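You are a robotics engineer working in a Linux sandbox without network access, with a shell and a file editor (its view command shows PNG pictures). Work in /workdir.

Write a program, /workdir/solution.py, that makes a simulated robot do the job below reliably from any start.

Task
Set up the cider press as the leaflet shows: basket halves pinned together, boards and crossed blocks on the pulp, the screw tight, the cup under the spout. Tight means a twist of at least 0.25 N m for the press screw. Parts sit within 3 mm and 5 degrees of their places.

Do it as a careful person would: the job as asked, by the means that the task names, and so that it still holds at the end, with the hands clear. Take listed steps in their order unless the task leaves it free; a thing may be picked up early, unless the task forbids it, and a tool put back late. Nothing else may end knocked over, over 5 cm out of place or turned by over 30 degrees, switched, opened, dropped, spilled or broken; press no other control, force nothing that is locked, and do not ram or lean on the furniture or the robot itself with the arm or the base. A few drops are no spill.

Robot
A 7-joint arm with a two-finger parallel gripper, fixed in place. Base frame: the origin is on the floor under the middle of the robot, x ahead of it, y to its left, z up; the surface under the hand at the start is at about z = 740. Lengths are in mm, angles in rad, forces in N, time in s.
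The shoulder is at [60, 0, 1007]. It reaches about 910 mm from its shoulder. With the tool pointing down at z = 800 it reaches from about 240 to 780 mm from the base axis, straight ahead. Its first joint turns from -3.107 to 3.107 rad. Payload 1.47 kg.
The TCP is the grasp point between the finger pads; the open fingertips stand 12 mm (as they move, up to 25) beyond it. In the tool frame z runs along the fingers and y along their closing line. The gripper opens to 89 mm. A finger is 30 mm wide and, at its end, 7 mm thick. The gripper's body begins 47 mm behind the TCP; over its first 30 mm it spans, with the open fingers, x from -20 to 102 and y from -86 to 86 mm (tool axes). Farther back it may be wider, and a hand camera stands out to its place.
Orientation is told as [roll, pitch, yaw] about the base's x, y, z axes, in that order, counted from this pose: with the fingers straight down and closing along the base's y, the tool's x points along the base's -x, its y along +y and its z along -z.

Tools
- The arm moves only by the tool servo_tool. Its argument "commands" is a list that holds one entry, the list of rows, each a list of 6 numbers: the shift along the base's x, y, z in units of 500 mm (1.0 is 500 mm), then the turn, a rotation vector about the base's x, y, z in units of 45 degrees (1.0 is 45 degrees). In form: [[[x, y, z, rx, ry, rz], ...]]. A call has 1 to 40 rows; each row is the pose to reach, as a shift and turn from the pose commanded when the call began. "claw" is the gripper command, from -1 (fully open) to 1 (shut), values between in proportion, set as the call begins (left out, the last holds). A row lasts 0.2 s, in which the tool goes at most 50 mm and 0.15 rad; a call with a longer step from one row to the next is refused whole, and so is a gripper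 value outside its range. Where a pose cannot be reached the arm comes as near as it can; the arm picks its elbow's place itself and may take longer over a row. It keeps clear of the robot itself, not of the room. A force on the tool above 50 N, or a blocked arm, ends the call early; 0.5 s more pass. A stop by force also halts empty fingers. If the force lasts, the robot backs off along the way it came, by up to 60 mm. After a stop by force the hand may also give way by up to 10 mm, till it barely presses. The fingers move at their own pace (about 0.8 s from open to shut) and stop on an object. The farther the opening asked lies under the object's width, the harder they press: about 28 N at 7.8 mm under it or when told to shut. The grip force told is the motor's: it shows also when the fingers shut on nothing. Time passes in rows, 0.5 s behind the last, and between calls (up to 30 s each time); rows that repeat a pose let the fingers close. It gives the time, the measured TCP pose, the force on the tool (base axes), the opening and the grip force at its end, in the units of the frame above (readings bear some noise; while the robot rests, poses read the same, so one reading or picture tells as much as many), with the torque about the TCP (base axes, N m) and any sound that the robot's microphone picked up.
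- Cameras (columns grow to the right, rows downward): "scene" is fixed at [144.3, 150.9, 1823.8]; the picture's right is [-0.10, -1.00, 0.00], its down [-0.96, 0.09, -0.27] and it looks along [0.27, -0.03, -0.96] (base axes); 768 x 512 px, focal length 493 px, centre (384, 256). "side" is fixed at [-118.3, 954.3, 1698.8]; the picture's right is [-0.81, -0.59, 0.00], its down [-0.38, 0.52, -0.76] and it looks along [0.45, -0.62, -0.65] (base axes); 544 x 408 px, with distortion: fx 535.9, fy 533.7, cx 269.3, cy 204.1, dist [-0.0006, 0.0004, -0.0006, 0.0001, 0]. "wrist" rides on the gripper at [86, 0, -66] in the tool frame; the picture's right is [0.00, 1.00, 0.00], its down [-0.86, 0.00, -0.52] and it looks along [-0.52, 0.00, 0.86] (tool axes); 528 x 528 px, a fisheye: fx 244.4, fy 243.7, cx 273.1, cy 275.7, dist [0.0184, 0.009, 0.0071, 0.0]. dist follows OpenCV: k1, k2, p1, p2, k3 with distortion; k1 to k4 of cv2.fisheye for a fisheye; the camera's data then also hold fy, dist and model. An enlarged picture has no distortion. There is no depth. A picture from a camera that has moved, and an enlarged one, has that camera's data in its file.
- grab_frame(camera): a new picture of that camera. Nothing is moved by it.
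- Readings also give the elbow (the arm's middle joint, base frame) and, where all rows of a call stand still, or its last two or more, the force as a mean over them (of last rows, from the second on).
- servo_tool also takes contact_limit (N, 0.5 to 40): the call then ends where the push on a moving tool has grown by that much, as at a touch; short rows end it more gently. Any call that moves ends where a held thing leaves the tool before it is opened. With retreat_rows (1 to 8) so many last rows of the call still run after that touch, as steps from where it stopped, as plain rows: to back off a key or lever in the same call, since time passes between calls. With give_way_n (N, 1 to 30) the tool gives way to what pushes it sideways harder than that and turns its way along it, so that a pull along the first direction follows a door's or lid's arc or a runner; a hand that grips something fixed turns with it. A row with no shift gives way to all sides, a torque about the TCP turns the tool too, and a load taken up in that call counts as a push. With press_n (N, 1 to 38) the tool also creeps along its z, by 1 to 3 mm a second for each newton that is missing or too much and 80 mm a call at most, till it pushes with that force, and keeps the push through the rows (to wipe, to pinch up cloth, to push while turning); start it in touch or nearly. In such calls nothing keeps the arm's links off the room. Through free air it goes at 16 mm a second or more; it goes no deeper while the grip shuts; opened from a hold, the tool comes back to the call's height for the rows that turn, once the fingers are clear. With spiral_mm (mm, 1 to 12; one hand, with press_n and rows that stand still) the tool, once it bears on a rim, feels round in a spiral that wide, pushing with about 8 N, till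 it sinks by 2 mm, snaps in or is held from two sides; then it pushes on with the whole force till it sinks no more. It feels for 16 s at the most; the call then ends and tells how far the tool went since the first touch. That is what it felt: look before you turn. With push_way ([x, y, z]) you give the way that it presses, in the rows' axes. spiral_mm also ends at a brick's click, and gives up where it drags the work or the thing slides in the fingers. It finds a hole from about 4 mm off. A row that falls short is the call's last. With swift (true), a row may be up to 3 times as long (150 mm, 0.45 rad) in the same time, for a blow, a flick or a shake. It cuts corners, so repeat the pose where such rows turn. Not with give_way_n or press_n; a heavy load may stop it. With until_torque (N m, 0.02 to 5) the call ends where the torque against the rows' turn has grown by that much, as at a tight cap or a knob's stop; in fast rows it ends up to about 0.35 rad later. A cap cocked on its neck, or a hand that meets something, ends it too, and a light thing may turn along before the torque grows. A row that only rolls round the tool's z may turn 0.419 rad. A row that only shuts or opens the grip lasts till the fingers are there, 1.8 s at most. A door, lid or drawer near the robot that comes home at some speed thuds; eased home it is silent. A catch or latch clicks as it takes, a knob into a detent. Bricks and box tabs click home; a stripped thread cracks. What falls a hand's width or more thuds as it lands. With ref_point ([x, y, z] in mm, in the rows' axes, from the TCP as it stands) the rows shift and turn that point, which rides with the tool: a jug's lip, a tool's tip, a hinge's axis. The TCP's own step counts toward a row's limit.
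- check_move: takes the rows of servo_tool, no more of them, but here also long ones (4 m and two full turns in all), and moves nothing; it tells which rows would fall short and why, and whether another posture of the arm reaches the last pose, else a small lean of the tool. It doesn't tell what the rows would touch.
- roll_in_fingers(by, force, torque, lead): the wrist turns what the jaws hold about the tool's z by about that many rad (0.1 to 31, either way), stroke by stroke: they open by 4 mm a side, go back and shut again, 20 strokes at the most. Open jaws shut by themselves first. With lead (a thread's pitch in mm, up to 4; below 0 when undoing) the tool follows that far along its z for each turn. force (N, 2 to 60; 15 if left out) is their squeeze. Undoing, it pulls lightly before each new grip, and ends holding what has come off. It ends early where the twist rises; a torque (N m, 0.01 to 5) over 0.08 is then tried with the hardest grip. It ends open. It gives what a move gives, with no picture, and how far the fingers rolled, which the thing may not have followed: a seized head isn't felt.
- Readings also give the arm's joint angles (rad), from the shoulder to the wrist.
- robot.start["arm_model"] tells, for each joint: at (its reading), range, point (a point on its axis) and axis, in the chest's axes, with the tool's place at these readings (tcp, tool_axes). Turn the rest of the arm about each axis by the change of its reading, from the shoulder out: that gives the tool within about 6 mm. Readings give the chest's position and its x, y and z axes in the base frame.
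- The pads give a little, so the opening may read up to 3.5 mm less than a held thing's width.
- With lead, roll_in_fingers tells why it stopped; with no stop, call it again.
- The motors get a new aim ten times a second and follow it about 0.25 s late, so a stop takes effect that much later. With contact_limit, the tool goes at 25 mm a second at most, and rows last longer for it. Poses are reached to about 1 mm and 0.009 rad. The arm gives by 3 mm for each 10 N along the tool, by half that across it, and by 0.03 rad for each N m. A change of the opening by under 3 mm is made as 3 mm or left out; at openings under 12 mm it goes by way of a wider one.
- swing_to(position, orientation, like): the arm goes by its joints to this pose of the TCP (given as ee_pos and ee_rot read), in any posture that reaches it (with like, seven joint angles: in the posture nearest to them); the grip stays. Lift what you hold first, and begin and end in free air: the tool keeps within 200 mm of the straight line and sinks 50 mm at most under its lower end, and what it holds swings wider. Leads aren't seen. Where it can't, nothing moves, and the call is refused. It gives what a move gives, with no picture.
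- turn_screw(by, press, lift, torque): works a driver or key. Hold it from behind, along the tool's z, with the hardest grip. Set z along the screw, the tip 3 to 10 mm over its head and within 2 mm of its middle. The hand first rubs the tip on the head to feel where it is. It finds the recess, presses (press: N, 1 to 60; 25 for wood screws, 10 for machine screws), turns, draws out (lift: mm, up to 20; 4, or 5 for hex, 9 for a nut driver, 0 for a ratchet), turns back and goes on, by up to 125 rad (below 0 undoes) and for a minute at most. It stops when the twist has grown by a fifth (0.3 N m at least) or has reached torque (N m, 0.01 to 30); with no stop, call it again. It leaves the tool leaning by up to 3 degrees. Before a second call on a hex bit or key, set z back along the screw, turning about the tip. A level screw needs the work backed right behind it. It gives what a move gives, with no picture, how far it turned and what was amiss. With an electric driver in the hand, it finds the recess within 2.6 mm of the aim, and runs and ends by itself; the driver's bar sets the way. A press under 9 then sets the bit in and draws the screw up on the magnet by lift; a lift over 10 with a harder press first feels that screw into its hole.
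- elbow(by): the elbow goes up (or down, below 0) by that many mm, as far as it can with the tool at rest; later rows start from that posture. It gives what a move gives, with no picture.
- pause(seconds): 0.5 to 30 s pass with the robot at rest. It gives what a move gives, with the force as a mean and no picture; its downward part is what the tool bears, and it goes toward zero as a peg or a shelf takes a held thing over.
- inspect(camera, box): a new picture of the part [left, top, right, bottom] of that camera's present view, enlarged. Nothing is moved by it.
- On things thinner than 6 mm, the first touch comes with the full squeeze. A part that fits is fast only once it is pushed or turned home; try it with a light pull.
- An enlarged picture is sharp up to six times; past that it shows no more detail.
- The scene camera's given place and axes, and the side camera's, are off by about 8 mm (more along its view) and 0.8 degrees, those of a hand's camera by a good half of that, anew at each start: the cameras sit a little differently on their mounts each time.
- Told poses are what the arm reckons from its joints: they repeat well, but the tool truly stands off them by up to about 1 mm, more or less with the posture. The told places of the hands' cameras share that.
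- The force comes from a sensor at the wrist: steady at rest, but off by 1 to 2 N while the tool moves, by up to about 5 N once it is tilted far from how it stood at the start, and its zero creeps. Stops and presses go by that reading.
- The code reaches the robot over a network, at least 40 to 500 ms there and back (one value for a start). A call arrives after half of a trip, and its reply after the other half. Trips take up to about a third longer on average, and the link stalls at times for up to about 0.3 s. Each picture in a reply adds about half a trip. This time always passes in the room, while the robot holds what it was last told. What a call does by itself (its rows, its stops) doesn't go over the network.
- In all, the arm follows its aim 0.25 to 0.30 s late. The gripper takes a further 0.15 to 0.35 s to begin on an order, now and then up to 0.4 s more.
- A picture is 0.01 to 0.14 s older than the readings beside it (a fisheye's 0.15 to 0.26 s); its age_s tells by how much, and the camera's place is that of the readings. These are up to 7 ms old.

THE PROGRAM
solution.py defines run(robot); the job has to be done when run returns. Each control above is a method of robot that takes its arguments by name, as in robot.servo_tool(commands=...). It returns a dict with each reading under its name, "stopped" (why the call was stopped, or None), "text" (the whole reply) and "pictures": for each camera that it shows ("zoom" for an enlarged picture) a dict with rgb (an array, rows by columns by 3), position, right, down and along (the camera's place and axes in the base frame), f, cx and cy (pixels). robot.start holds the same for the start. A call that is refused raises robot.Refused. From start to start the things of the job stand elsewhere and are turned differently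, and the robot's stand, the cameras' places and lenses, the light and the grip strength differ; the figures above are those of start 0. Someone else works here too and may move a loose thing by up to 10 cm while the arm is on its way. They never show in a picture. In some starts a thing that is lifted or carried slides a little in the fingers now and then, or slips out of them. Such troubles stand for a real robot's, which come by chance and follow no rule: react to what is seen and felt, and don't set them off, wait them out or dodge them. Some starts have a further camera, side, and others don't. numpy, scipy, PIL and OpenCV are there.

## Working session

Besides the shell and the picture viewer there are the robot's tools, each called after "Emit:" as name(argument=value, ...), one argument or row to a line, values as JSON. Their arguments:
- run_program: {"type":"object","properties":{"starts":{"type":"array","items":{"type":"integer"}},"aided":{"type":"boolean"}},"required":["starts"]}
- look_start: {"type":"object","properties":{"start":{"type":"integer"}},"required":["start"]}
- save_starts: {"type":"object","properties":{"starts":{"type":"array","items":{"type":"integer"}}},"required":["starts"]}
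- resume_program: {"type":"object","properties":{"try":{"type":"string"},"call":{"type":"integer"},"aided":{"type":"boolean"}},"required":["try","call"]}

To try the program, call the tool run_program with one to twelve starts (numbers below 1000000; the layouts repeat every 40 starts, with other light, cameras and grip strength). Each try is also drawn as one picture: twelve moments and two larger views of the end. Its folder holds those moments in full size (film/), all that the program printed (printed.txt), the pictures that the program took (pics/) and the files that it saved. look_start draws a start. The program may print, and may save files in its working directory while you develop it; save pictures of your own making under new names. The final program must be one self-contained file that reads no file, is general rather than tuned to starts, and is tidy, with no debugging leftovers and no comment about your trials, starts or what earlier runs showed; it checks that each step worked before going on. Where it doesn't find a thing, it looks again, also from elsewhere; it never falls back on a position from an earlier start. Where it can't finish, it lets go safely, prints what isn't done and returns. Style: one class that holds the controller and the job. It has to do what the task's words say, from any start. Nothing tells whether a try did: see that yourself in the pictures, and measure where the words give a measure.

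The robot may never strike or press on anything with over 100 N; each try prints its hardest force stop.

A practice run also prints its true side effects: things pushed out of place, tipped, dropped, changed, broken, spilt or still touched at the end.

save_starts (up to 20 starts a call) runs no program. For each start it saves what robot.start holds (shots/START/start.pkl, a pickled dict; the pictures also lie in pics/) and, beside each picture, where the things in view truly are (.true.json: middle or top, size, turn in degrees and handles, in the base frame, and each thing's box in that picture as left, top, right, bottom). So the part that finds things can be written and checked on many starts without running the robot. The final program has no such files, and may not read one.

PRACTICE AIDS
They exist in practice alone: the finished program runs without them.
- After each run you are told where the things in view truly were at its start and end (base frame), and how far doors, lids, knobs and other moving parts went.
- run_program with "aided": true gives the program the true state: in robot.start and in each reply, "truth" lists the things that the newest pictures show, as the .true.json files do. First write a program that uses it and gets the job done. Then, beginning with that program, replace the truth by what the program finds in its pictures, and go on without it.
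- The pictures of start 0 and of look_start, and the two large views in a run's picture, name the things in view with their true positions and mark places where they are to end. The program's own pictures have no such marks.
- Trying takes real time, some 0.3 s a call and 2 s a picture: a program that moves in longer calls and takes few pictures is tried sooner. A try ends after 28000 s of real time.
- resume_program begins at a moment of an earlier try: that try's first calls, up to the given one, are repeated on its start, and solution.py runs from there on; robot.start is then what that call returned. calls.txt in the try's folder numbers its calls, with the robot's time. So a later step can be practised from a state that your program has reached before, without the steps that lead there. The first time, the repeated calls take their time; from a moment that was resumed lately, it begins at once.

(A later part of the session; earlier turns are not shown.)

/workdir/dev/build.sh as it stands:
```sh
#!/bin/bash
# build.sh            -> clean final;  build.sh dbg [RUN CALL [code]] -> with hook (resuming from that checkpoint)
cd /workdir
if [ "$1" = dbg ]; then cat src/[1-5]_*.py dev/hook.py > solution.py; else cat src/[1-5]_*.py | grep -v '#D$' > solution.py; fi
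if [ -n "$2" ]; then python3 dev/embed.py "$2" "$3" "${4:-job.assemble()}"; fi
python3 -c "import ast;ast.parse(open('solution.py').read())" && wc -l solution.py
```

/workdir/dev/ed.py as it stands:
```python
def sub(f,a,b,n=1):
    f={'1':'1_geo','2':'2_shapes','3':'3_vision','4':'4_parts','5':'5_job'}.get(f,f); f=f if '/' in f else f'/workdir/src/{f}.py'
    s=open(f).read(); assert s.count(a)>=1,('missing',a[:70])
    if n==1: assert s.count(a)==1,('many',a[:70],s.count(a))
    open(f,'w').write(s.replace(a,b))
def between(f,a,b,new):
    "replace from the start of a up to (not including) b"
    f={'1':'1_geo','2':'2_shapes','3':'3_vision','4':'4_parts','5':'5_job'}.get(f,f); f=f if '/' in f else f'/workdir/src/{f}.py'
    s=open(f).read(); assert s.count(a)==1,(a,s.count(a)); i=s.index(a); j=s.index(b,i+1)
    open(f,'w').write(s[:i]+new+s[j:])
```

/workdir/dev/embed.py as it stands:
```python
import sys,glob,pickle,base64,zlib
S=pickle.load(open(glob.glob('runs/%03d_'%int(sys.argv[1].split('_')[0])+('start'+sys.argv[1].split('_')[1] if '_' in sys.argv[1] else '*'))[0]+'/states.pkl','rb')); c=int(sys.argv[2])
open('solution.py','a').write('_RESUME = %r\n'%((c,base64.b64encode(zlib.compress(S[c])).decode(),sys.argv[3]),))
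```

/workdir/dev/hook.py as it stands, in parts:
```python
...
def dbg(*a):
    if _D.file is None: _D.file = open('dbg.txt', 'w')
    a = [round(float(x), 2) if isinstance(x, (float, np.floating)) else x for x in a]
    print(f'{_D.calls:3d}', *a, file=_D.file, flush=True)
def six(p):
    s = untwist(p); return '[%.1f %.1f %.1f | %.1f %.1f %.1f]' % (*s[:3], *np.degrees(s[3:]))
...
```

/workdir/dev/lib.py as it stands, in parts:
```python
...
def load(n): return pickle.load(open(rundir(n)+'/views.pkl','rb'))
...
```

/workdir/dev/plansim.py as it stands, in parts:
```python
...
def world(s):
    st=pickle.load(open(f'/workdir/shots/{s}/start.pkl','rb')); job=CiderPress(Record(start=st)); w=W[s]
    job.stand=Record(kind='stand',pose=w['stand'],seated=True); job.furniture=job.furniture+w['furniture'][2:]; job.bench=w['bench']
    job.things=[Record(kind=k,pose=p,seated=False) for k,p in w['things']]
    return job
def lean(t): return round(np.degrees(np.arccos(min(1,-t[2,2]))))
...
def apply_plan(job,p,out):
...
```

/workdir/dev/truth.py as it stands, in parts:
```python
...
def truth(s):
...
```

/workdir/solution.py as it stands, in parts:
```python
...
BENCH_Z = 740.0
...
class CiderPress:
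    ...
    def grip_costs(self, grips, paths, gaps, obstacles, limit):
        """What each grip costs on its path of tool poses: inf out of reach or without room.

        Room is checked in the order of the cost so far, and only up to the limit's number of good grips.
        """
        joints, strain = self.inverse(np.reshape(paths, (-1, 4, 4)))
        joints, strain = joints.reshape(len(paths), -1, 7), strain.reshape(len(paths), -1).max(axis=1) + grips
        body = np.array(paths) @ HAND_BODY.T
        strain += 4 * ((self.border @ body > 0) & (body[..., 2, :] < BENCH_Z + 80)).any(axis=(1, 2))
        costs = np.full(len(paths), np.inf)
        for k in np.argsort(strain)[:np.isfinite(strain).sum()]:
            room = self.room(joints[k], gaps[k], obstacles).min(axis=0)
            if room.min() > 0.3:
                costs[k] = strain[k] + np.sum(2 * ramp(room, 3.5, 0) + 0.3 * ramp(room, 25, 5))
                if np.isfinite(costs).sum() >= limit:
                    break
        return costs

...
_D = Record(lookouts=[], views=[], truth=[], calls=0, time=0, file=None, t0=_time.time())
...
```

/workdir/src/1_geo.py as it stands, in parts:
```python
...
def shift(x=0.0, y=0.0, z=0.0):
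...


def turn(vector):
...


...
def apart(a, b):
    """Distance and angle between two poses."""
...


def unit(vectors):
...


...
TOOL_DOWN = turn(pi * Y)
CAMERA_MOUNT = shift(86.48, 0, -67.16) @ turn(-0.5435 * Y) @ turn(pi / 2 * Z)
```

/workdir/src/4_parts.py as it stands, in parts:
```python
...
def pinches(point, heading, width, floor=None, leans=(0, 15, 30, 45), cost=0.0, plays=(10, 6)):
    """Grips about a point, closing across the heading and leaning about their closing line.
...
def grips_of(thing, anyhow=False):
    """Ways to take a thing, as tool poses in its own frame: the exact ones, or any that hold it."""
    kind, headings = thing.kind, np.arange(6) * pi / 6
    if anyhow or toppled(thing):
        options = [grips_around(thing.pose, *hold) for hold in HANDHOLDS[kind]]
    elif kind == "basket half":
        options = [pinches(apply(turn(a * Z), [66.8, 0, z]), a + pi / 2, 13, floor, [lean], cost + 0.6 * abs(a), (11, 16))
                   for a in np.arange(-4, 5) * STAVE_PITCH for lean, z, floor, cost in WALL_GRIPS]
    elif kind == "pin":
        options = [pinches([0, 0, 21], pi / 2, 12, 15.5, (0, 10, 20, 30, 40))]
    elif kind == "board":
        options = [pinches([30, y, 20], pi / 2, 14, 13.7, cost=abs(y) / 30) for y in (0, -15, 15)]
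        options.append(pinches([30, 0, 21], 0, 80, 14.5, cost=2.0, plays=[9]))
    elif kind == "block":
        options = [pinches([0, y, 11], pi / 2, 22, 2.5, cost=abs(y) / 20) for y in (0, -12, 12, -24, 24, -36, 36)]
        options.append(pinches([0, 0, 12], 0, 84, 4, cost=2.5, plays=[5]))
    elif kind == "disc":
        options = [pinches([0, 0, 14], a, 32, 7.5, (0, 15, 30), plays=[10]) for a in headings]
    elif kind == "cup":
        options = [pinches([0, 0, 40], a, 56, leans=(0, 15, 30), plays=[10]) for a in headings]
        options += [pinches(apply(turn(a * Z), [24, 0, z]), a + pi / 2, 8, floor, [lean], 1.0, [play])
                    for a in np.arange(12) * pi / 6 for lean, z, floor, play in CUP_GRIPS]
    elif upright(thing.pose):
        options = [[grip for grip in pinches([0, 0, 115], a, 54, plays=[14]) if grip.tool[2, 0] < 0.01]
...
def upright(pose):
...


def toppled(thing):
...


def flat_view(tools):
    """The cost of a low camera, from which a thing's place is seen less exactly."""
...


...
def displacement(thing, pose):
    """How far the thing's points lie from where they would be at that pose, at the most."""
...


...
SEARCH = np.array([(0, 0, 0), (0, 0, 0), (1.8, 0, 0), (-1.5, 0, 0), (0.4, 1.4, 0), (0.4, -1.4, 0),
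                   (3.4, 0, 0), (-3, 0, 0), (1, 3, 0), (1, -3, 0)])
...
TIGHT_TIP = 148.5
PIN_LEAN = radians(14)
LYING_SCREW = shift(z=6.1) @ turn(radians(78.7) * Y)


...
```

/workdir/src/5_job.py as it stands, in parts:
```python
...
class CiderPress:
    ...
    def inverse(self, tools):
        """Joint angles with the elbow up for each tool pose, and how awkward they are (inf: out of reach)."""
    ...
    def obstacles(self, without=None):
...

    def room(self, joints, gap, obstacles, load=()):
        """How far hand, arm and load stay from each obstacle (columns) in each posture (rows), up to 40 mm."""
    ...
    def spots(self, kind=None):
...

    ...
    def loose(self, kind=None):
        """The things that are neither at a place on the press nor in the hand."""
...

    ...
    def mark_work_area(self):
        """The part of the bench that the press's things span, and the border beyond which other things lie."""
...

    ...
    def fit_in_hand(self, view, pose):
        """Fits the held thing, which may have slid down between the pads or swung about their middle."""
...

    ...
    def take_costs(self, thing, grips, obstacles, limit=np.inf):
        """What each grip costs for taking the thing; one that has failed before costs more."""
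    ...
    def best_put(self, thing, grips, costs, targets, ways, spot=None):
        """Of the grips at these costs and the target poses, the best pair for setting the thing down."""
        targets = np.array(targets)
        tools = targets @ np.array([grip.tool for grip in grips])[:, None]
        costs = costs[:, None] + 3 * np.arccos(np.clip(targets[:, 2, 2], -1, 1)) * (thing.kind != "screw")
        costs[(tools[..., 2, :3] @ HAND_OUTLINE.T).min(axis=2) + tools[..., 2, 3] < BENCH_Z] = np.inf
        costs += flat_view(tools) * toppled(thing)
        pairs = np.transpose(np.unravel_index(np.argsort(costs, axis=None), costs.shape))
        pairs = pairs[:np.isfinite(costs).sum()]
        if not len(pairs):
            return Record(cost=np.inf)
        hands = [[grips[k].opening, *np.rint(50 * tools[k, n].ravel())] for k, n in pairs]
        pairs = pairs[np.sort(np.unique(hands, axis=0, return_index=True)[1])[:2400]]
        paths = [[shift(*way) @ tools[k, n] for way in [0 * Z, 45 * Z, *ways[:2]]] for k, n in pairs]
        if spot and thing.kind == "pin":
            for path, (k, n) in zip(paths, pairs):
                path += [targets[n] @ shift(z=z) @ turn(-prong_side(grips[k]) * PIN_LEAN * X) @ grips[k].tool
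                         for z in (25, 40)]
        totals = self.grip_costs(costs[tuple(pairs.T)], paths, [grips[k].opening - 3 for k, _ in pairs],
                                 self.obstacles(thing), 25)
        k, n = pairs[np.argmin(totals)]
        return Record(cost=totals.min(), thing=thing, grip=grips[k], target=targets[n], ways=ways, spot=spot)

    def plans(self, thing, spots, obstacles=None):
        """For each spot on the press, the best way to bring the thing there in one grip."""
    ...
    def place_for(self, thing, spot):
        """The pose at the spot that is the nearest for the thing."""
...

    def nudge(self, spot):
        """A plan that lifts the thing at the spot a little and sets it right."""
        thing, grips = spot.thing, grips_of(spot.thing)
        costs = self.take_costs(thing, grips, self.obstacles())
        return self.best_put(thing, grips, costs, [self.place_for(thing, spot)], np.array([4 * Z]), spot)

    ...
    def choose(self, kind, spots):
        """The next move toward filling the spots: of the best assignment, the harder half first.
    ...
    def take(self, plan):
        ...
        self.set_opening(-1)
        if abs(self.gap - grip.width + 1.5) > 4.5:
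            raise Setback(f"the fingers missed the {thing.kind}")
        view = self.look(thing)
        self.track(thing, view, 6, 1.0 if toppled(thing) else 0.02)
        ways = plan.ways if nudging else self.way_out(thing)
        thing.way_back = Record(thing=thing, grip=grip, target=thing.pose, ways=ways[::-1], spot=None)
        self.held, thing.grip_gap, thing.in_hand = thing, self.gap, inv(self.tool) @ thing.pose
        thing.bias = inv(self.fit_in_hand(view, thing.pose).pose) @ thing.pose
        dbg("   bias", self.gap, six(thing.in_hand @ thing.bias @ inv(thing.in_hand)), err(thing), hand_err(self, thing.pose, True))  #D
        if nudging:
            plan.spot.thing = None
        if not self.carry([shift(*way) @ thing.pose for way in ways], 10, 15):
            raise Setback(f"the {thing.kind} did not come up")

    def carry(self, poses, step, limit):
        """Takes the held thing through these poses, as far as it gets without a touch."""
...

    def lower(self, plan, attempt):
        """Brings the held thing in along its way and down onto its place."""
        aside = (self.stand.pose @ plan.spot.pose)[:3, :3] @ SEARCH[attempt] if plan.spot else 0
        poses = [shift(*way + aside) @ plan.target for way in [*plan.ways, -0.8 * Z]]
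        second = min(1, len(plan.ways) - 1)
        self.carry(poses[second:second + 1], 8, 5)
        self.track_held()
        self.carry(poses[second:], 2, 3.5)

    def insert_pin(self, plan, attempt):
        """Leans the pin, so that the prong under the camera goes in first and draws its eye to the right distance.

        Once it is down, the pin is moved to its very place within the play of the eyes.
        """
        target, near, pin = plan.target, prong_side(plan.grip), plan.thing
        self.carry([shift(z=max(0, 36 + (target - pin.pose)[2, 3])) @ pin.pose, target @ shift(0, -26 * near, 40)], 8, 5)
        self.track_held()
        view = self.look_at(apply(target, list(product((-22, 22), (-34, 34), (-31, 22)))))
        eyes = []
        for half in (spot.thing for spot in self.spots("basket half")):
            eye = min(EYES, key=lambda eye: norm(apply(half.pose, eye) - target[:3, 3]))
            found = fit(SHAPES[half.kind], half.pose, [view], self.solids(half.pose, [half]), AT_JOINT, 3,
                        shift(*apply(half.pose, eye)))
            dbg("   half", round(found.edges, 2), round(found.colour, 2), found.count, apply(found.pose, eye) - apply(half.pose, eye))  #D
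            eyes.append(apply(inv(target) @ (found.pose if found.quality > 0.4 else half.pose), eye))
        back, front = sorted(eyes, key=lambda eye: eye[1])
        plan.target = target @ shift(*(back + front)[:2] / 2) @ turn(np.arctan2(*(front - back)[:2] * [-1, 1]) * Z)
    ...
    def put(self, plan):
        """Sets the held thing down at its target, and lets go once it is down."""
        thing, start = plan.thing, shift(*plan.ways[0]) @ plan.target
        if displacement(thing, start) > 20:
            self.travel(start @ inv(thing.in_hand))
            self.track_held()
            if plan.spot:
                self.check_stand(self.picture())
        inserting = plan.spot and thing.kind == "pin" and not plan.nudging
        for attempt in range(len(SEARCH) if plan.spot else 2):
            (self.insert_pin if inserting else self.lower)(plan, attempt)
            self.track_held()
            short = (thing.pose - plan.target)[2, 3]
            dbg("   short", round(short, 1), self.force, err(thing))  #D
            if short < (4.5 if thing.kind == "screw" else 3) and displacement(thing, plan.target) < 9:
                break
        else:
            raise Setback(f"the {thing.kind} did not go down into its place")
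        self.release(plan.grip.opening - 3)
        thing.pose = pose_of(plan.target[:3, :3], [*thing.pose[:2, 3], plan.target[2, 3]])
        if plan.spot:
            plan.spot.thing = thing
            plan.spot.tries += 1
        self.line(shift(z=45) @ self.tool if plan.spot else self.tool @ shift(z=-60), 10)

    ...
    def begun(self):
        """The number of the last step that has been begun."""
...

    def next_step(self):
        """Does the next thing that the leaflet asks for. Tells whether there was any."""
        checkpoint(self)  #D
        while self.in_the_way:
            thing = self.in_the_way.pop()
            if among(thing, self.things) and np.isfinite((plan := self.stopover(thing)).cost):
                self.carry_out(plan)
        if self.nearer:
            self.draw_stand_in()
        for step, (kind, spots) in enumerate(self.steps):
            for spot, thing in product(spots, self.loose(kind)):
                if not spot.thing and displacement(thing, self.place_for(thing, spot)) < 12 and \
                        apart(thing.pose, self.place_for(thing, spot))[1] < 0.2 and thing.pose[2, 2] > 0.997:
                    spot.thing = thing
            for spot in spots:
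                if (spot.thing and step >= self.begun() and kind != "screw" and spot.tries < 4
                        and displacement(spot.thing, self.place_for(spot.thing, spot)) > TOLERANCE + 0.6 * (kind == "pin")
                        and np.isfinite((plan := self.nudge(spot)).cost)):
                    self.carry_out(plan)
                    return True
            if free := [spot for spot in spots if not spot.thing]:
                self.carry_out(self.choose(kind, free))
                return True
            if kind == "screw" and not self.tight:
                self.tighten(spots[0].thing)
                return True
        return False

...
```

View /tmp/m1.png

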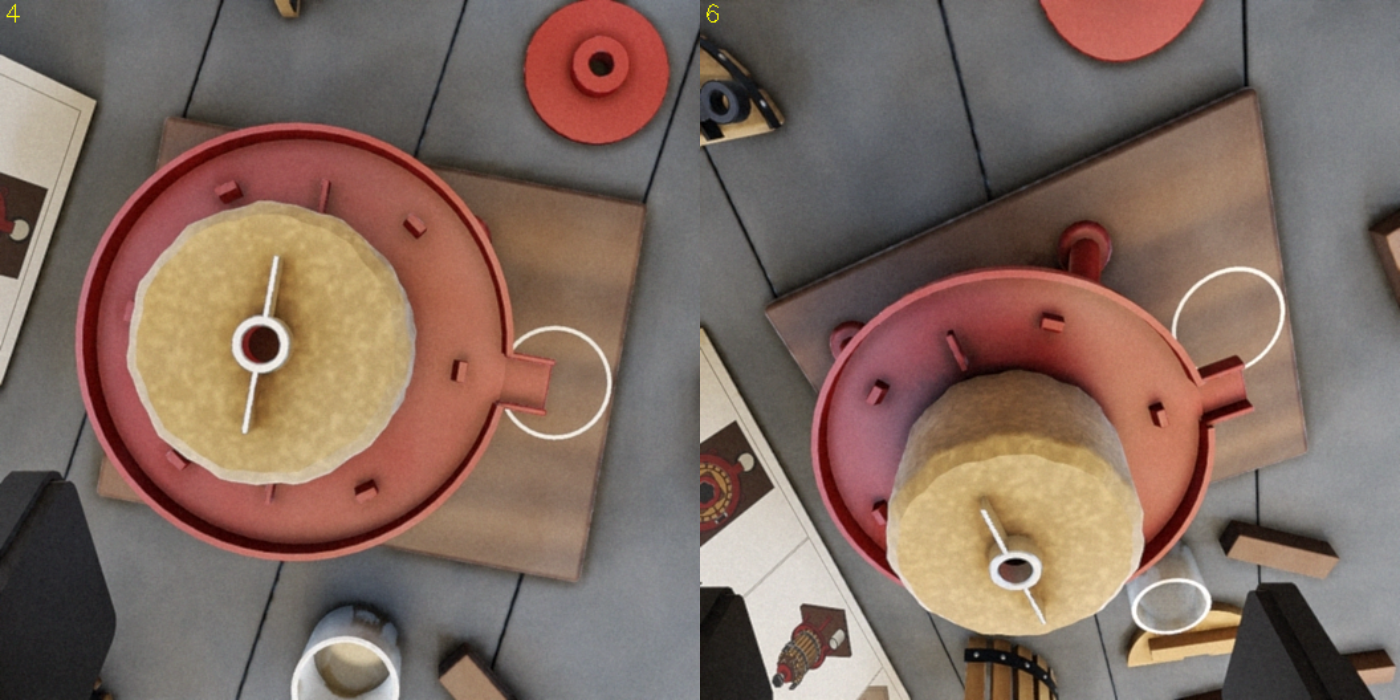

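```bash
cd /workdir/dev; cat > /tmp/e.py <<'EOF1'
from ed import *
sub('4','''        options = [pinches([0, 0, 21], pi / 2, 12, 15.5, (0, 10, 20, 30, 40))]
''','''        options = [pinches([0, 0, 21], heading, width, 15.5, leans, cost + steep)
                   for heading, width, cost in ((pi / 2, 12, 0), (0, 26, 0.5))
                   for leans, steep in (((0, 10, 20), 0), ((30, 40), 2.5))]
''')
sub('4','''        options.append(pinches([0, 0, 12], 0, 84, 4, cost=2.5, plays=[5]))''','''        options.append(pinches([0, 0, 12], 0, 84, 4, cost=4.5, plays=[5]))''')
sub('4','''PIN_LEAN = radians(14)
''','''PIN_LEAN = radians(14)
HALF_LEAN = radians(7.5)
''')
sub('5','''        costs += flat_view(tools) * toppled(thing)
''','''        costs += flat_view(tools) * toppled(thing)
        if spot and thing.kind == "pin":  # from over the basket the camera does not see the eyes
            costs += 4 * (norm((tools @ CAMERA_MOUNT - self.stand.pose)[..., :2, 3], axis=-1) < 60)
''')
sub('5','''        self.carry(poses[second:], 2, 3.5)

''','''        self.carry(poses[second:], 2, 3.5)

    def tip_in(self, plan, attempt):
        """Tips a basket half, so that its middle comes down well inside the lugs and its ends pass over the ribs.

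        Then it is drawn out against the lugs, which centre it, and set upright.
        """
        def tipped(outward, height, lean):
            return plan.target @ shift(72 + outward, 0, height) @ turn(lean * Y) @ shift(-72)

        aside = shift(*1.5 * SEARCH[attempt])
        self.carry([shift(z=8) @ plan.thing.pose, tipped(0, 15, HALF_LEAN)], 5, 6)
        if self.carry([pose @ aside for pose in (tipped(-3, 12, HALF_LEAN), tipped(-3, 1, HALF_LEAN))], 2, 6) \\
                or (plan.thing.pose - tipped(0, 4, HALF_LEAN))[2, 3] < 0:
            self.carry([tipped(3, 1, HALF_LEAN) @ aside], 2, 5)
            self.carry([tipped(2.5, 1, 0) @ aside, tipped(0, 1, 0) @ aside, tipped(0, -0.8, 0) @ aside], 2, 5)
        dbg("   tipped", six(inv(plan.target) @ plan.thing.pose))  #D

''')
sub('5','''        self.carry([shift(z=max(0, 36 + (target - pin.pose)[2, 3])) @ pin.pose, target @ shift(0, -26 * near, 40)], 8, 5)
''','''        lifted = shift(z=max(0, 38 + (target - pin.pose)[2, 3])) @ pin.pose
        self.carry([lifted, target @ shift(*-26 * unit((plan.grip.tool @ CAMERA_MOUNT)[:2, 3]), 42)], 8, 5)
''')
sub('5','''        inserting = plan.spot and thing.kind == "pin" and not plan.nudging
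        for attempt in range(len(SEARCH) if plan.spot else 2):
            (self.insert_pin if inserting else self.lower)(plan, attempt)
''','''        inserting = thing.kind if plan.spot and not plan.nudging else None
        for attempt in range(len(SEARCH) if plan.spot else 2):
            if inserting == "pin":
                self.insert_pin(plan, attempt)
            elif inserting == "basket half" and attempt:
                self.tip_in(plan, attempt)
            else:
                self.lower(plan, attempt)
''')
sub('5','''            if short < (4.5 if thing.kind == "screw" else 3) and displacement(thing, plan.target) < 9:''','''            if short < (4.5 if thing.kind == "screw" else 3) and displacement(thing, plan.target) < 12:''')
sub('5','''            for spot, thing in product(spots, self.loose(kind)):
                if not spot.thing and displacement(thing, self.place_for(thing, spot)) < 12 and \\
                        apart(thing.pose, self.place_for(thing, spot))[1] < 0.2 and thing.pose[2, 2] > 0.997:
                    spot.thing = thing
''','''            if step >= self.begun() and not (kind == "screw" and spots[0].thing):
                things = self.loose(kind) + [spot.thing for spot in spots if spot.thing]
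                for spot in spots:
                    spot.thing = next((thing for thing in things if self.sits_at(thing, spot)), None)
''')
sub('5','''    def nudge(self, spot):''','''    def sits_at(self, thing, spot):
        """Whether the thing is at the spot, or only needs a nudge."""
        pose = self.place_for(thing, spot)
        return (displacement(thing, pose) < (5.5 if thing.kind == "pin" else 12) and apart(thing.pose, pose)[1] < 0.2
                and thing.pose[2, 2] > 0.997)

    def nudge(self, spot):''')
sub('5','''        thing.bias = inv(self.fit_in_hand(view, thing.pose).pose) @ thing.pose
''','''        fitted = self.fit_in_hand(view, thing.pose).pose
        thing.bias = inv(fitted) @ thing.pose if apart(fitted, thing.pose)[1] < 0.06 else np.eye(4)
''')
EOF1
python3 /tmp/e.py; cd ..; grep -n "^def unit" -A3 src/1_geo.py; grep -n "^def shift" -A4 src/1_geo.py; export OMP_NUM_THREADS=1; (python3 dev/plansim.py 1 3 4 5 6 9 12 13 > /tmp/p1.txt & python3 dev/plansim.py 17 19 23 25 27 28 31 32 > /tmp/p2.txt; wait); cat /tmp/p1.txt /tmp/p2.txt | cut -c1-220
```

```text
65:def unit(vectors):
66-    return vectors / (norm(vectors, axis=-1, keepdims=True) + 1e-12)
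67-
68-
33:def shift(x=0.0, y=0.0, z=0.0):
34-    return pose_of(np.eye(3), (x, y, z))
35-
36-
37-def turn(vector):
1 30 15 pin3.8/30 0 0 0 0 0 blo5.6/15 15 0 scr1.1/0 0 t9
3 30 15 pin3.8/40 0 0 0 0 0 0 15 0 scr1.6/0 15 t8
4 15 0 pin3.5/40 10 0 0 15 0 blo3.3/15 blo3.3/30 0 scr1.1/0 15 t9
5 0 0 pin5.1/40 0 0 0 0 0 blo3.7/15 15 0 scr1.1/0 0 t10
6 0 0 0 0 0 0 0 0 blo5.7/15 0 0 scr5.6/20 0 t12
9 bas4.1/40 30 pin3.5/30 10 15 0 0 0 15 0 0 scr1.9/15 0 t9
12 PULL 30 30 pin3.6/30 10 15 0 0 0 15 15 0 scr1.9/15 0 t8
13 30 0 10 10 0 0 0 0 blo5.6/15 15 0 scr5.4/90STAGE scr2.2/50 0 t26
17 30 30 10 20 0 0 0 0 blo5.8/15 15 0 scr3.8/60 0 t9
19 15 0 pin4.6/40 10 0 0 0 0 15 15 0 scr1.4/0 0 t10
23 early-block 0STAGE PULL bas4.1/40 15 10 10 0 0 0 0 blo6.3/30 blo5.6/15 0 scr5.8/90STAGE scr1.9/60 0 t29
25 30 15 pin3.8/40 0 0 0 0 0 blo5.6/15 15 0 scr1.1/0 0 t9
27 early-block blo5.1/0STAGE early-block blo5.9/15STAGE PULL 30 15 20 20 0 boa5.6/0STAGE boa3.7/30 0 0 blo5.7/15 15 15 scr5.1/90STAGE scr1.7/50 0 t36
28 15 15 pin3.8/40 10 boa4.3/30 0 0 0 blo5.6/15 15 0 scr2.0/15 15 t9
31 0 0 pin3.6/40 10 0 0 0 0 0 0 0 scr1.3/0 0 t11
32 15 0 pin4.0/40 0 0 0 0 0 0 15 15 scr1.1/0 cup5.0/29 t10Traceback (most recent call last):
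  File "/tmp/e.py", line 1, in <module>
    from ed import *
ModuleNotFoundError: No module named 'ed'
```

```bash
cd /workdir/dev; PYTHONPATH=. python3 /tmp/e.py; cd ..; export OMP_NUM_THREADS=1; (python3 dev/plansim.py 1 3 4 5 6 9 12 13 > /tmp/p1.txt & python3 dev/plansim.py 17 19 23 25 27 28 31 32 > /tmp/p2.txt; wait); cat /tmp/p1.txt /tmp/p2.txt | cut -c1-220
```

```text
1 30 15 10 0 0 0 0 0 blo6.4/15 15 0 scr1.1/0 0 t10
3 30 15 20 0 0 0 0 0 0 15 0 scr1.6/0 15 t9
4 15 0 0 10 0 0 15 0 blo3.3/15 blo3.3/30 0 scr1.1/0 15 t10
5 0 0 0 0 0 0 0 0 blo3.7/15 15 0 scr1.1/0 0 t11
6 0 0 0 0 0 0 0 0 blo6.4/15 0 0 scr5.6/20 0 t13
9 bas4.1/40 30 0 10 15 0 0 0 15 0 0 scr1.9/15 0 t10
12 PULL 30 30 0 10 15 0 0 0 15 15 0 scr1.9/15 0 t10
13 30 0 10 10 0 0 0 0 blo6.4/15 15 0 scr5.4/90STAGE scr2.2/50 0 t28
17 30 30 20 0 0 0 0 0 blo6.5/15 blo3.4/15 0 scr3.8/60 0 t9
19 15 0 0 10 0 0 0 0 15 15 0 scr1.4/0 0 t10
23 early-block 0STAGE PULL bas4.1/40 15 10 10 0 0 0 0 blo6.6/15 blo6.5/15 0 scr5.8/90STAGE scr1.9/60 0 t32
25 30 15 0 0 0 0 0 0 blo6.4/15 15 0 scr1.1/0 0 t10
27 early-block blo5.1/0STAGE early-block blo5.9/15STAGE PULL 30 15 20 0 0 boa5.6/0STAGE boa3.7/30 0 0 blo6.1/45 15 15 scr5.1/90STAGE scr1.7/50 0 t40
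28 15 15 10 0 boa4.3/30 0 0 0 blo6.4/15 15 0 scr2.0/15 15 t11
31 0 0 pin5.3/40 10 0 0 0 0 0 0 0 scr1.3/0 0 t12
32 15 0 0 0 0 0 0 0 0 15 15 scr1.1/0 cup5.0/29 t10
```

```bash
cd /workdir; export OMP_NUM_THREADS=1; cat > /tmp/a.py <<'EOF1'
import sys; sys.path.insert(0,'/workdir/dev'); from plansim import *
for s,upto in ((1,4),(6,4),(25,4),(31,1)):
    job=world(s); job.ahead=job.stand.pose[:3,0]*np.sign(job.stand.pose[:3,0]@(job.stand.pose[:3,3]-job.base)); job.open_air=job.stand.pose[:3,3]-100*job.ahead; job.mark_work_area(); out=[]
    for kind,spots in job.steps[:upto]:
        for it in range(2): apply_plan(job,job.choose(kind,[p for p in spots if p.thing is None]),out)
    kind,spots=job.steps[upto]
    names=['floor','col','wall','leaf','leaf2','stand']+[x.kind for x in job.things]
    print('layout',s)
    for t in job.loose(kind):
        G=grips_of(t); c=job.take_costs(t,G,job.obstacles())
        print(' ',six(inv(job.stand.pose)@t.pose),'r',round(norm(t.pose[:2,3]-[60,0])),'best takes',[(round(c[k],1),lean(G[k].tool),G[k].width) for k in np.argsort(c)[:3]])
        for p in job.plans(t,spots):
            if np.isfinite(p.cost):
                k=[i for i,g in enumerate(G) if np.allclose(g.tool,p.grip.tool) and g.opening==p.grip.opening][0]
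                tool=p.target@p.grip.tool; j,st=job.inverse([tool,shift(z=45)@tool]); r=job.room(j,p.grip.opening-3,job.obstacles(t)).min(axis=0); nm=['floor','col','wall','leaf','leaf2','stand']+[x.kind for x in job.things if x is not t]
                print('     ',round(p.cost,1),'take',round(c[k],1),six(p.grip.tool@TOOL_DOWN),p.grip.opening,'strain',st,{n:round(v,1) for n,v in zip(nm,r) if v<20})
            else: print('      inf')
        if kind=='pin':
            for k,g in enumerate(G):
                if g.width==26 and lean(g.tool)<15 and g.opening==36:
                    j,st=job.inverse([t.pose@g.tool]); r=job.room(j,g.opening,job.obstacles()).min(axis=0); print('       end',lean(g.tool),st,{n:round(v,1) for n,v in zip(names,r) if v<4})
EOF1
python3 /tmp/a.py 2>&1 | sed 's/np.float64//g' | cut -c1-230
```

```text
layout 1
  [238.2 -40.8 0.0 | -0.0 -0.0 -123.0] r 357 best takes [((1.1), 0, 22), ((1.3), 0, 22), ((1.5), 15, 22)]
      2.7 take 1.5 [0.0 5.2 30.5 | -11.8 11.8 89.4] 32 strain [0. 0.] {'basket half': (14.1), 'block': (2.7)}
      2.7 take 1.5 [0.0 5.2 30.5 | -11.8 11.8 89.4] 32 strain [0. 0.] {'basket half': (14.1), 'block': (2.7)}
  [55.8 -410.8 0.0 | 0.0 0.0 98.0] r 719 best takes [((5.2), 15, 22), ((5.5), 30, 22), ((5.8), 15, 22)]
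      6.4 take 5.2 [-0.0 -5.2 30.5 | 11.8 11.8 -89.4] 32 strain [0. 0.] {'basket half': (14.1), 'block': (2.7)}
      6.4 take 5.2 [-0.0 -5.2 30.5 | 11.8 11.8 -89.4] 32 strain [0. 0.] {'basket half': (14.1), 'block': (2.7)}
layout 6
  [41.5 -187.5 0.0 | 0.0 0.0 -83.0] r 531 best takes [((1.1), 0, 22), ((1.7), 0, 22), ((1.8), 15, 22)]
      2.8 take 1.1 [-0.0 -0.0 27.4 | 0.0 -0.0 90.0] 32 strain [0. 0.] {'basket half': (14.1), 'block': (2.7)}
      2.8 take 1.1 [-0.0 -0.0 27.4 | 0.0 -0.0 90.0] 32 strain [0. 0.] {'basket half': (14.1), 'block': (2.7)}
  [166.9 -406.0 0.0 | 0.0 0.0 -89.0] r 562 best takes [((4.9), 0, 22), ((5.0), 0, 22), ((5.2), 15, 22)]
      6.4 take 5.2 [0.0 5.2 30.5 | -11.8 11.8 89.4] 32 strain [0. 0.] {'basket half': (14.1), 'block': (2.7)}
      6.4 take 5.2 [0.0 5.2 30.5 | -11.8 11.8 89.4] 32 strain [0. 0.] {'basket half': (14.1), 'block': (2.7)}
layout 25
  [28.4 -201.6 0.0 | -0.0 -0.0 -91.0] r 608 best takes [((1.2), 0, 22), ((1.2), 15, 22), ((1.7), 0, 22)]
      2.4 take 1.2 [0.0 5.2 30.5 | -11.8 11.8 89.4] 32 strain [0. 0.] {'basket half': (14.1), 'block': (2.7)}
      2.4 take 1.2 [0.0 5.2 30.5 | -11.8 11.8 89.4] 32 strain [0. 0.] {'basket half': (14.1), 'block': (2.7)}
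  [173.6 -401.0 0.0 | 0.0 0.0 -86.0] r 655 best takes [((4.9), 0, 22), ((4.9), 0, 22), ((5.2), 15, 22)]
      6.4 take 5.2 [0.0 5.2 30.5 | -11.8 11.8 89.4] 32 strain [0. 0.] {'basket half': (14.1), 'block': (8.3)}
      6.4 take 5.2 [0.0 5.2 30.5 | -11.8 11.8 89.4] 32 strain [0. 0.] {'basket half': (14.1), 'block': (8.3)}
layout 31
  [227.0 150.0 40.0 | 0.0 0.0 90.0] r 218 best takes [((1.2), 10, 12), ((1.5), 20, 12), ((2.2), 10, 12)]
      1.8 take 1.2 [0.0 3.8 42.6 | -7.9 -7.9 -89.8] 22 strain [0. 0.] {'basket half': (3.8)}
      1.8 take 1.2 [0.0 3.8 42.6 | -7.9 -7.9 -89.8] 22 strain [0. 0.] {'basket half': (3.8)}
       end 10 [0.8] {'col': (-15.3)}
       end 0 [0.93] {'col': (-18.2)}
       end 10 [0.8] {'col': (-15.3)}
       end 10 [0.8] {'col': (-15.3), 'screw': (-2.6)}
       end 0 [0.94] {'col': (-18.2)}
       end 10 [0.8] {'col': (-15.3)}
  [227.0 205.0 40.0 | 0.0 0.0 90.0] r 225 best takes [((5.0), 40, 26), ((5.2), 40, 12), ((5.7), 30, 12)]
      5.6 take 5.0 [-19.4 0.0 44.1 | -61.6 0.0 169.1] 36 strain [0. 0.] {'basket half': (4.2)}
      5.3 take 5.0 [-19.4 0.0 44.1 | -61.6 0.0 169.1] 36 strain [0. 0.] {'basket half': (15.2)}
       end 10 [0.92] {'col': (-18.2)}
       end 0 [0.8] {'col': (-17.0)}
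       end 10 [0.49] {'col': (-10.8)}
       end 10 [0.49] {'col': (-10.9), 'screw': (1.3)}
       end 0 [0.8] {'col': (-17.0)}
       end 10 [0.92] {'col': (-18.2)}
```

```bash
cd /workdir; cat > /tmp/a.py <<'EOF1'
import sys; sys.path.insert(0,'/workdir/dev'); from plansim import *
from collections import defaultdict
D=defaultdict(list)
for s in range(40):
    job=world(s); job.ahead=job.stand.pose[:3,0]*np.sign(job.stand.pose[:3,0]@(job.stand.pose[:3,3]-job.base)); job.mark_work_area()
    for o in truth(s):
        if o['name'] not in NAMES: D[o['name']].append([*o['size'],o['centre'][2]-740,job.border@[*o['centre'],1]])
for k,v in D.items():
    v=np.array(v); print(k,len(v),'size',np.median(v[:,:3],axis=0),v[:,:3].max(axis=0),'zc',v[:,3].min(),v[:,3].max(),'border dist',np.sort(v[:,4])[:8].round())
EOF1
python3 /tmp/a.py 2>&1 | cut -c1-230
```

```text
short green log 11 size [130.  20.  20.] [130.  20.  20.] zc 10.0 10.0 border dist [-18.  12.  17.  18.  20.  23.  25.  27.]
short plain log 8 size [130.  20.  20.] [130.  20.  20.] zc 10.0 10.0 border dist [32. 62. 66. 73. 76. 85. 87. 96.]
leaflet 1 size [420. 193. 265.] [420. 193. 265.] zc 133.0 133.0 border dist [-182.]
```

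```bash
cd /workdir; cat dev/truth.py; python3 - <<'EOF1'
import json,glob,collections
D=collections.defaultdict(list)
for f in glob.glob('/workdir/shots/*/pics/*.true.json')+glob.glob('/workdir/shots/*/*.true.json'):
    j=json.load(open(f)); L=j if isinstance(j,list) else j.get('things',j)
    for o in L: D[o['name']].append(tuple(o.get('size',())))
for k,v in D.items(): print(k,len(v),collections.Counter(v).most_common(2))
EOF1
```

```text
import json,numpy as np
def truth(s):
    th=[]
    for c in ('scene','side','wrist'):
        try: t=json.load(open(f'/workdir/shots/{s%40}/pics/000_{c}.true.json'))['things']
        except FileNotFoundError: continue
        for o in t:
            if not any(o['name']==p['name'] and o['centre']==p['centre'] for p in th): th.append(o)
    return th
press stand 120 [((220.0, 280.0, 169.0), 120)]
basket half 240 [((180.0, 71.0, 110.0), 240)]
pressing board 240 [((120.0, 58.0, 26.0), 240)]
pressing block 480 [((22.0, 84.0, 20.0), 480)]
thrust disc 120 [((84.0, 84.0, 18.0), 120)]
locking pin 240 [((12.0, 36.0, 56.0), 240)]
juice cup 120 [((56.0, 55.0, 52.0), 120)]
press screw 120 [((54.0, 54.0, 123.0), 120)]
pin rack 81 [((180.0, 70.0, 40.0), 81)]
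short green log 33 [((130.0, 20.0, 20.0), 33)]
short plain log 24 [((130.0, 20.0, 20.0), 24)]
leaflet 3 [((420.0, 193.0, 265.0), 3)]
```

View /workdir/start0/pics/000_scene.png

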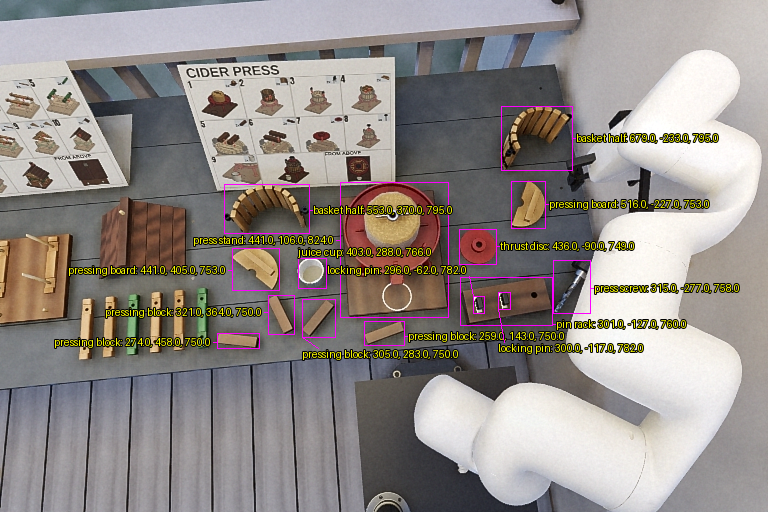

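```bash
cd /workdir/dev; cat > /tmp/e.py <<'EOF1'
from ed import *
sub('5','''        strain += 4 * ((self.border @ body > 0) & (body[..., 2, :] < BENCH_Z + 80)).any(axis=(1, 2))
''','''        beyond, height = self.border @ body, body[..., 2, :] - BENCH_Z
        strain += 4 * ((beyond > 0) & (height < np.minimum(25 + 0.7 * beyond, 80))).any(axis=(1, 2))
''')
EOF1
PYTHONPATH=. python3 /tmp/e.py; cat > partial.py <<'EOF1'

_next = CiderPress.next_step
def _limited(self):
    if all(s.thing for k, spots in self.steps[:2] for s in spots) and getattr(_D, 'once', 0) > 1: return False
    if all(s.thing for k, spots in self.steps[:2] for s in spots):
        _D.once = getattr(_D, 'once', 0) + 1; steps = self.steps; self.steps = steps[:2]
        try: return _next(self)
        finally: self.steps = steps
    return _next(self)
CiderPress.next_step = _limited
_put = CiderPress.put
def _erring(self, plan):
    if plan.spot and plan.thing.kind == 'basket half' and not plan.nudging:
        a = np.random.default_rng(int(abs(plan.thing.pose[0, 3]) * 10)).uniform(0, 2 * pi)
        plan.target = plan.target @ shift(3 * np.cos(a), 3 * np.sin(a)); dbg('   ERR', 3 * np.cos(a), 3 * np.sin(a))
    _put(self, plan)
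CiderPress.put = _erring
EOF1
cd ..; dev/build.sh dbg; cat dev/partial.py >> solution.py
```

```text
2004 solution.py
```

Emit:
run_program(
  starts=[52,72,71,63],
  aided=true,
)

```text
start 52: the program ran to its end; ended at 444 s after 259 calls; force stops 0; side effects: none; picture: runs/026_start52/film.png
truly, at the start (base frame, mm): press stand middle [437.0, 507.0, 824.0], turned -51.0 degrees; basket half middle [306.0, 806.0, 795.0], turned -61.0 degrees; pressing board middle [199.0, 718.0, 753.0], turned 115.0 degrees; basket half middle [730.0, 449.0, 795.0], turned -163.0 degrees; pressing board middle [653.0, 220.0, 753.0], turned 20.0 degrees; pressing block middle [254.0, 368.0, 750.0], turned 55.0 degrees; pressing block middle [162.0, 502.0, 750.0], turned 44.0 degrees; pressing block middle [131.0, 586.0, 750.0], turned -48.0 degrees; pressing block middle [100.0, 642.0, 750.0], turned -11.0 degrees; thrust disc middle [532.0, 310.0, 749.0], turned -123.0 degrees; locking pin middle [455.0, 232.0, 782.0], turned -48.0 degrees; locking pin middle [493.0, 192.0, 782.0], turned -48.0 degrees; juice cup middle [227.0, 554.0, 766.0], turned -24.0 degrees; press screw middle [540.0, 140.0, 801.0], turned -48.0 degrees
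truly, at the end (base frame, mm): press stand middle [417.0, 471.0, 824.0], turned -55.0 degrees; basket half middle [473.0, 509.0, 879.0], turned -54.0 degrees; pressing board middle [199.0, 718.0, 753.0], turned 115.0 degrees; basket half middle [412.0, 466.0, 879.0], turned 125.0 degrees; pressing board middle [653.0, 220.0, 753.0], turned 20.0 degrees; pressing block middle [254.0, 368.0, 750.0], turned 55.0 degrees; pressing block middle [162.0, 502.0, 750.0], turned 44.0 degrees; pressing block middle [131.0, 586.0, 750.0], turned -48.0 degrees; pressing block middle [100.0, 642.0, 750.0], turned -11.0 degrees; thrust disc middle [532.0, 310.0, 749.0], turned -123.0 degrees; locking pin middle [395.0, 555.0, 924.0], turned -55.0 degrees; locking pin middle [489.0, 420.0, 924.0], turned 124.0 degrees; juice cup middle [227.0, 554.0, 766.0], turned -24.0 degrees; press screw middle [540.0, 140.0, 801.0], turned -48.0 degrees; pin rack middle [499.0, 184.0, 760.0], turned -48.0 degrees
The cider press is set up.

start 72: the program ran to its end; ended at 413 s after 224 calls; force stops 0; side effects: none; picture: runs/026_start72/film.png
truly, at the start (base frame, mm): press stand middle [560.0, 123.0, 824.0], turned 90.0 degrees; basket half middle [643.0, 378.0, 795.0], turned -81.0 degrees; pressing board middle [535.0, 396.0, 753.0], turned -86.0 degrees; basket half middle [685.0, -139.0, 795.0], turned 75.0 degrees; pressing board middle [502.0, -210.0, 753.0], turned -27.0 degrees; pressing block middle [375.0, 446.0, 750.0], turned -151.0 degrees; pressing block middle [338.0, 162.0, 750.0], turned -65.0 degrees; pressing block middle [335.0, 253.0, 750.0], turned 65.0 degrees; pressing block middle [299.0, 360.0, 750.0], turned 16.0 degrees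; thrust disc middle [350.0, -314.0, 749.0], turned -127.0 degrees; locking pin middle [367.0, -41.0, 782.0], turned -106.0 degrees; locking pin middle [352.0, -94.0, 782.0], turned -106.0 degrees; juice cup middle [359.0, 58.0, 766.0], turned -89.0 degrees; press screw middle [333.0, -161.0, 801.0], turned -106.0 degrees; pin rack middle [349.0, -104.0, 760.0], turned -106.0 degrees
truly, at the end (base frame, mm): press stand middle [560.0, 123.0, 824.0], turned 90.0 degrees; basket half middle [569.0, 122.0, 879.0], turned -91.0 degrees; pressing board middle [535.0, 396.0, 753.0], turned -86.0 degrees; basket half middle [492.0, 124.0, 879.0], turned 89.0 degrees; pressing board middle [502.0, -210.0, 753.0], turned -27.0 degrees; pressing block middle [375.0, 446.0, 750.0], turned -151.0 degrees; pressing block middle [338.0, 162.0, 750.0], turned -65.0 degrees; pressing block middle [335.0, 253.0, 750.0], turned 65.0 degrees; pressing block middle [299.0, 360.0, 750.0], turned 16.0 degrees; thrust disc middle [350.0, -314.0, 749.0], turned -127.0 degrees; locking pin middle [531.0, 205.0, 924.0], turned -91.0 degrees; locking pin middle [529.0, 40.0, 924.0], turned 86.0 degrees; juice cup middle [359.0, 58.0, 766.0], turned -89.0 degrees; press screw middle [333.0, -161.0, 801.0], turned -106.0 degrees; pin rack middle [349.0, -104.0, 760.0], turned -106.0 degrees
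The cider press is set up.

start 71: the program ran to its end; ended at 528 s after 304 calls; force stops 0; side effects: none; picture: runs/026_start71/film.png
truly, at the start (base frame, mm): press stand middle [475.0, 150.0, 824.0], turned -90.0 degrees; basket half middle [541.0, 389.0, 795.0], turned 79.0 degrees; pressing board middle [401.0, 476.0, 753.0], turned -59.0 degrees; basket half middle [579.0, -81.0, 795.0], turned -56.0 degrees; pressing board middle [398.0, -199.0, 753.0], turned -78.0 degrees; pressing block middle [282.0, 320.0, 750.0], turned -85.0 degrees; pressing block middle [275.0, 256.0, 750.0], turned 92.0 degrees; pressing block middle [283.0, 391.0, 750.0], turned 53.0 degrees; pressing block middle [278.0, 516.0, 750.0], turned 159.0 degrees; thrust disc middle [408.0, -48.0, 749.0], turned -104.0 degrees; locking pin middle [278.0, 0.0, 782.0], turned -90.0 degrees; locking pin middle [278.0, -55.0, 782.0], turned -90.0 degrees; juice cup middle [417.0, 332.0, 766.0], turned 106.0 degrees; press screw middle [278.0, -125.0, 801.0], turned -90.0 degrees; short green log middle [330.0, 585.0, 750.0], turned 0.0 degrees; short plain log middle [330.0, 635.0, 750.0], turned 0.0 degrees
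truly, at the end (base frame, mm): press stand middle [475.0, 150.0, 824.0], turned -90.0 degrees; basket half middle [467.0, 150.0, 879.0], turned 90.0 degrees; pressing board middle [401.0, 476.0, 753.0], turned -59.0 degrees; basket half middle [543.0, 150.0, 879.0], turned -90.0 degrees; pressing board middle [398.0, -199.0, 753.0], turned -78.0 degrees; pressing block middle [282.0, 320.0, 750.0], turned -85.0 degrees; pressing block middle [275.0, 256.0, 750.0], turned 92.0 degrees; pressing block middle [283.0, 391.0, 750.0], turned 53.0 degrees; pressing block middle [278.0, 516.0, 750.0], turned 159.0 degrees; thrust disc middle [408.0, -48.0, 749.0], turned -104.0 degrees; locking pin middle [506.0, 233.0, 924.0], turned -90.0 degrees; locking pin middle [505.0, 68.0, 924.0], turned -90.0 degrees; juice cup middle [417.0, 332.0, 766.0], turned 106.0 degrees; press screw middle [276.0, -128.0, 802.0], turned -91.0 degrees; pin rack middle [278.0, -66.0, 760.0], turned -90.0 degrees
The cider press is set up.

start 63: the program ran to its end; ended at 484 s after 274 calls; force stops 0; side effects: none; picture: runs/026_start63/film.png
truly, at the start (base frame, mm): press stand middle [329.0, 561.0, 824.0], turned -37.0 degrees; basket half middle [190.0, 837.0, 795.0], turned 131.0 degrees; pressing board middle [103.0, 694.0, 753.0], turned -138.0 degrees; basket half middle [594.0, 547.0, 795.0], turned -130.0 degrees; pressing board middle [573.0, 324.0, 753.0], turned 28.0 degrees; pressing block middle [185.0, 404.0, 750.0], turned -112.0 degrees; pressing block middle [110.0, 590.0, 750.0], turned 105.0 degrees; pressing block middle [-43.0, 668.0, 750.0], turned -48.0 degrees; pressing block middle [16.0, 757.0, 750.0], turned 142.0 degrees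; thrust disc middle [415.0, 373.0, 749.0], turned -46.0 degrees; locking pin middle [335.0, 289.0, 782.0], turned -47.0 degrees; locking pin middle [372.0, 249.0, 782.0], turned -47.0 degrees; juice cup middle [177.0, 651.0, 766.0], turned -45.0 degrees; press screw middle [491.0, 147.0, 758.0], turned -113.0 degrees; pin rack middle [379.0, 241.0, 760.0], turned -47.0 degrees
truly, at the end (base frame, mm): press stand middle [313.0, 521.0, 824.0], turned -38.0 degrees; basket half middle [308.0, 514.0, 879.0], turned 142.0 degrees; pressing board middle [103.0, 694.0, 753.0], turned -138.0 degrees; basket half middle [355.0, 574.0, 879.0], turned -38.0 degrees; pressing board middle [573.0, 324.0, 753.0], turned 28.0 degrees; pressing block middle [224.0, 355.0, 750.0], turned -112.0 degrees; pressing block middle [110.0, 590.0, 750.0], turned 105.0 degrees; pressing block middle [-43.0, 668.0, 750.0], turned -48.0 degrees; pressing block middle [16.0, 757.0, 750.0], turned 142.0 degrees; thrust disc middle [415.0, 373.0, 749.0], turned -46.0 degrees; locking pin middle [267.0, 595.0, 924.0], turned -37.0 degrees; locking pin middle [396.0, 493.0, 924.0], turned -39.0 degrees; juice cup middle [177.0, 651.0, 766.0], turned -45.0 degrees; press screw middle [491.0, 147.0, 758.0], turned -113.0 degrees; pin rack middle [379.0, 241.0, 760.0], turned -47.0 degrees
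The cider press is set up.
```

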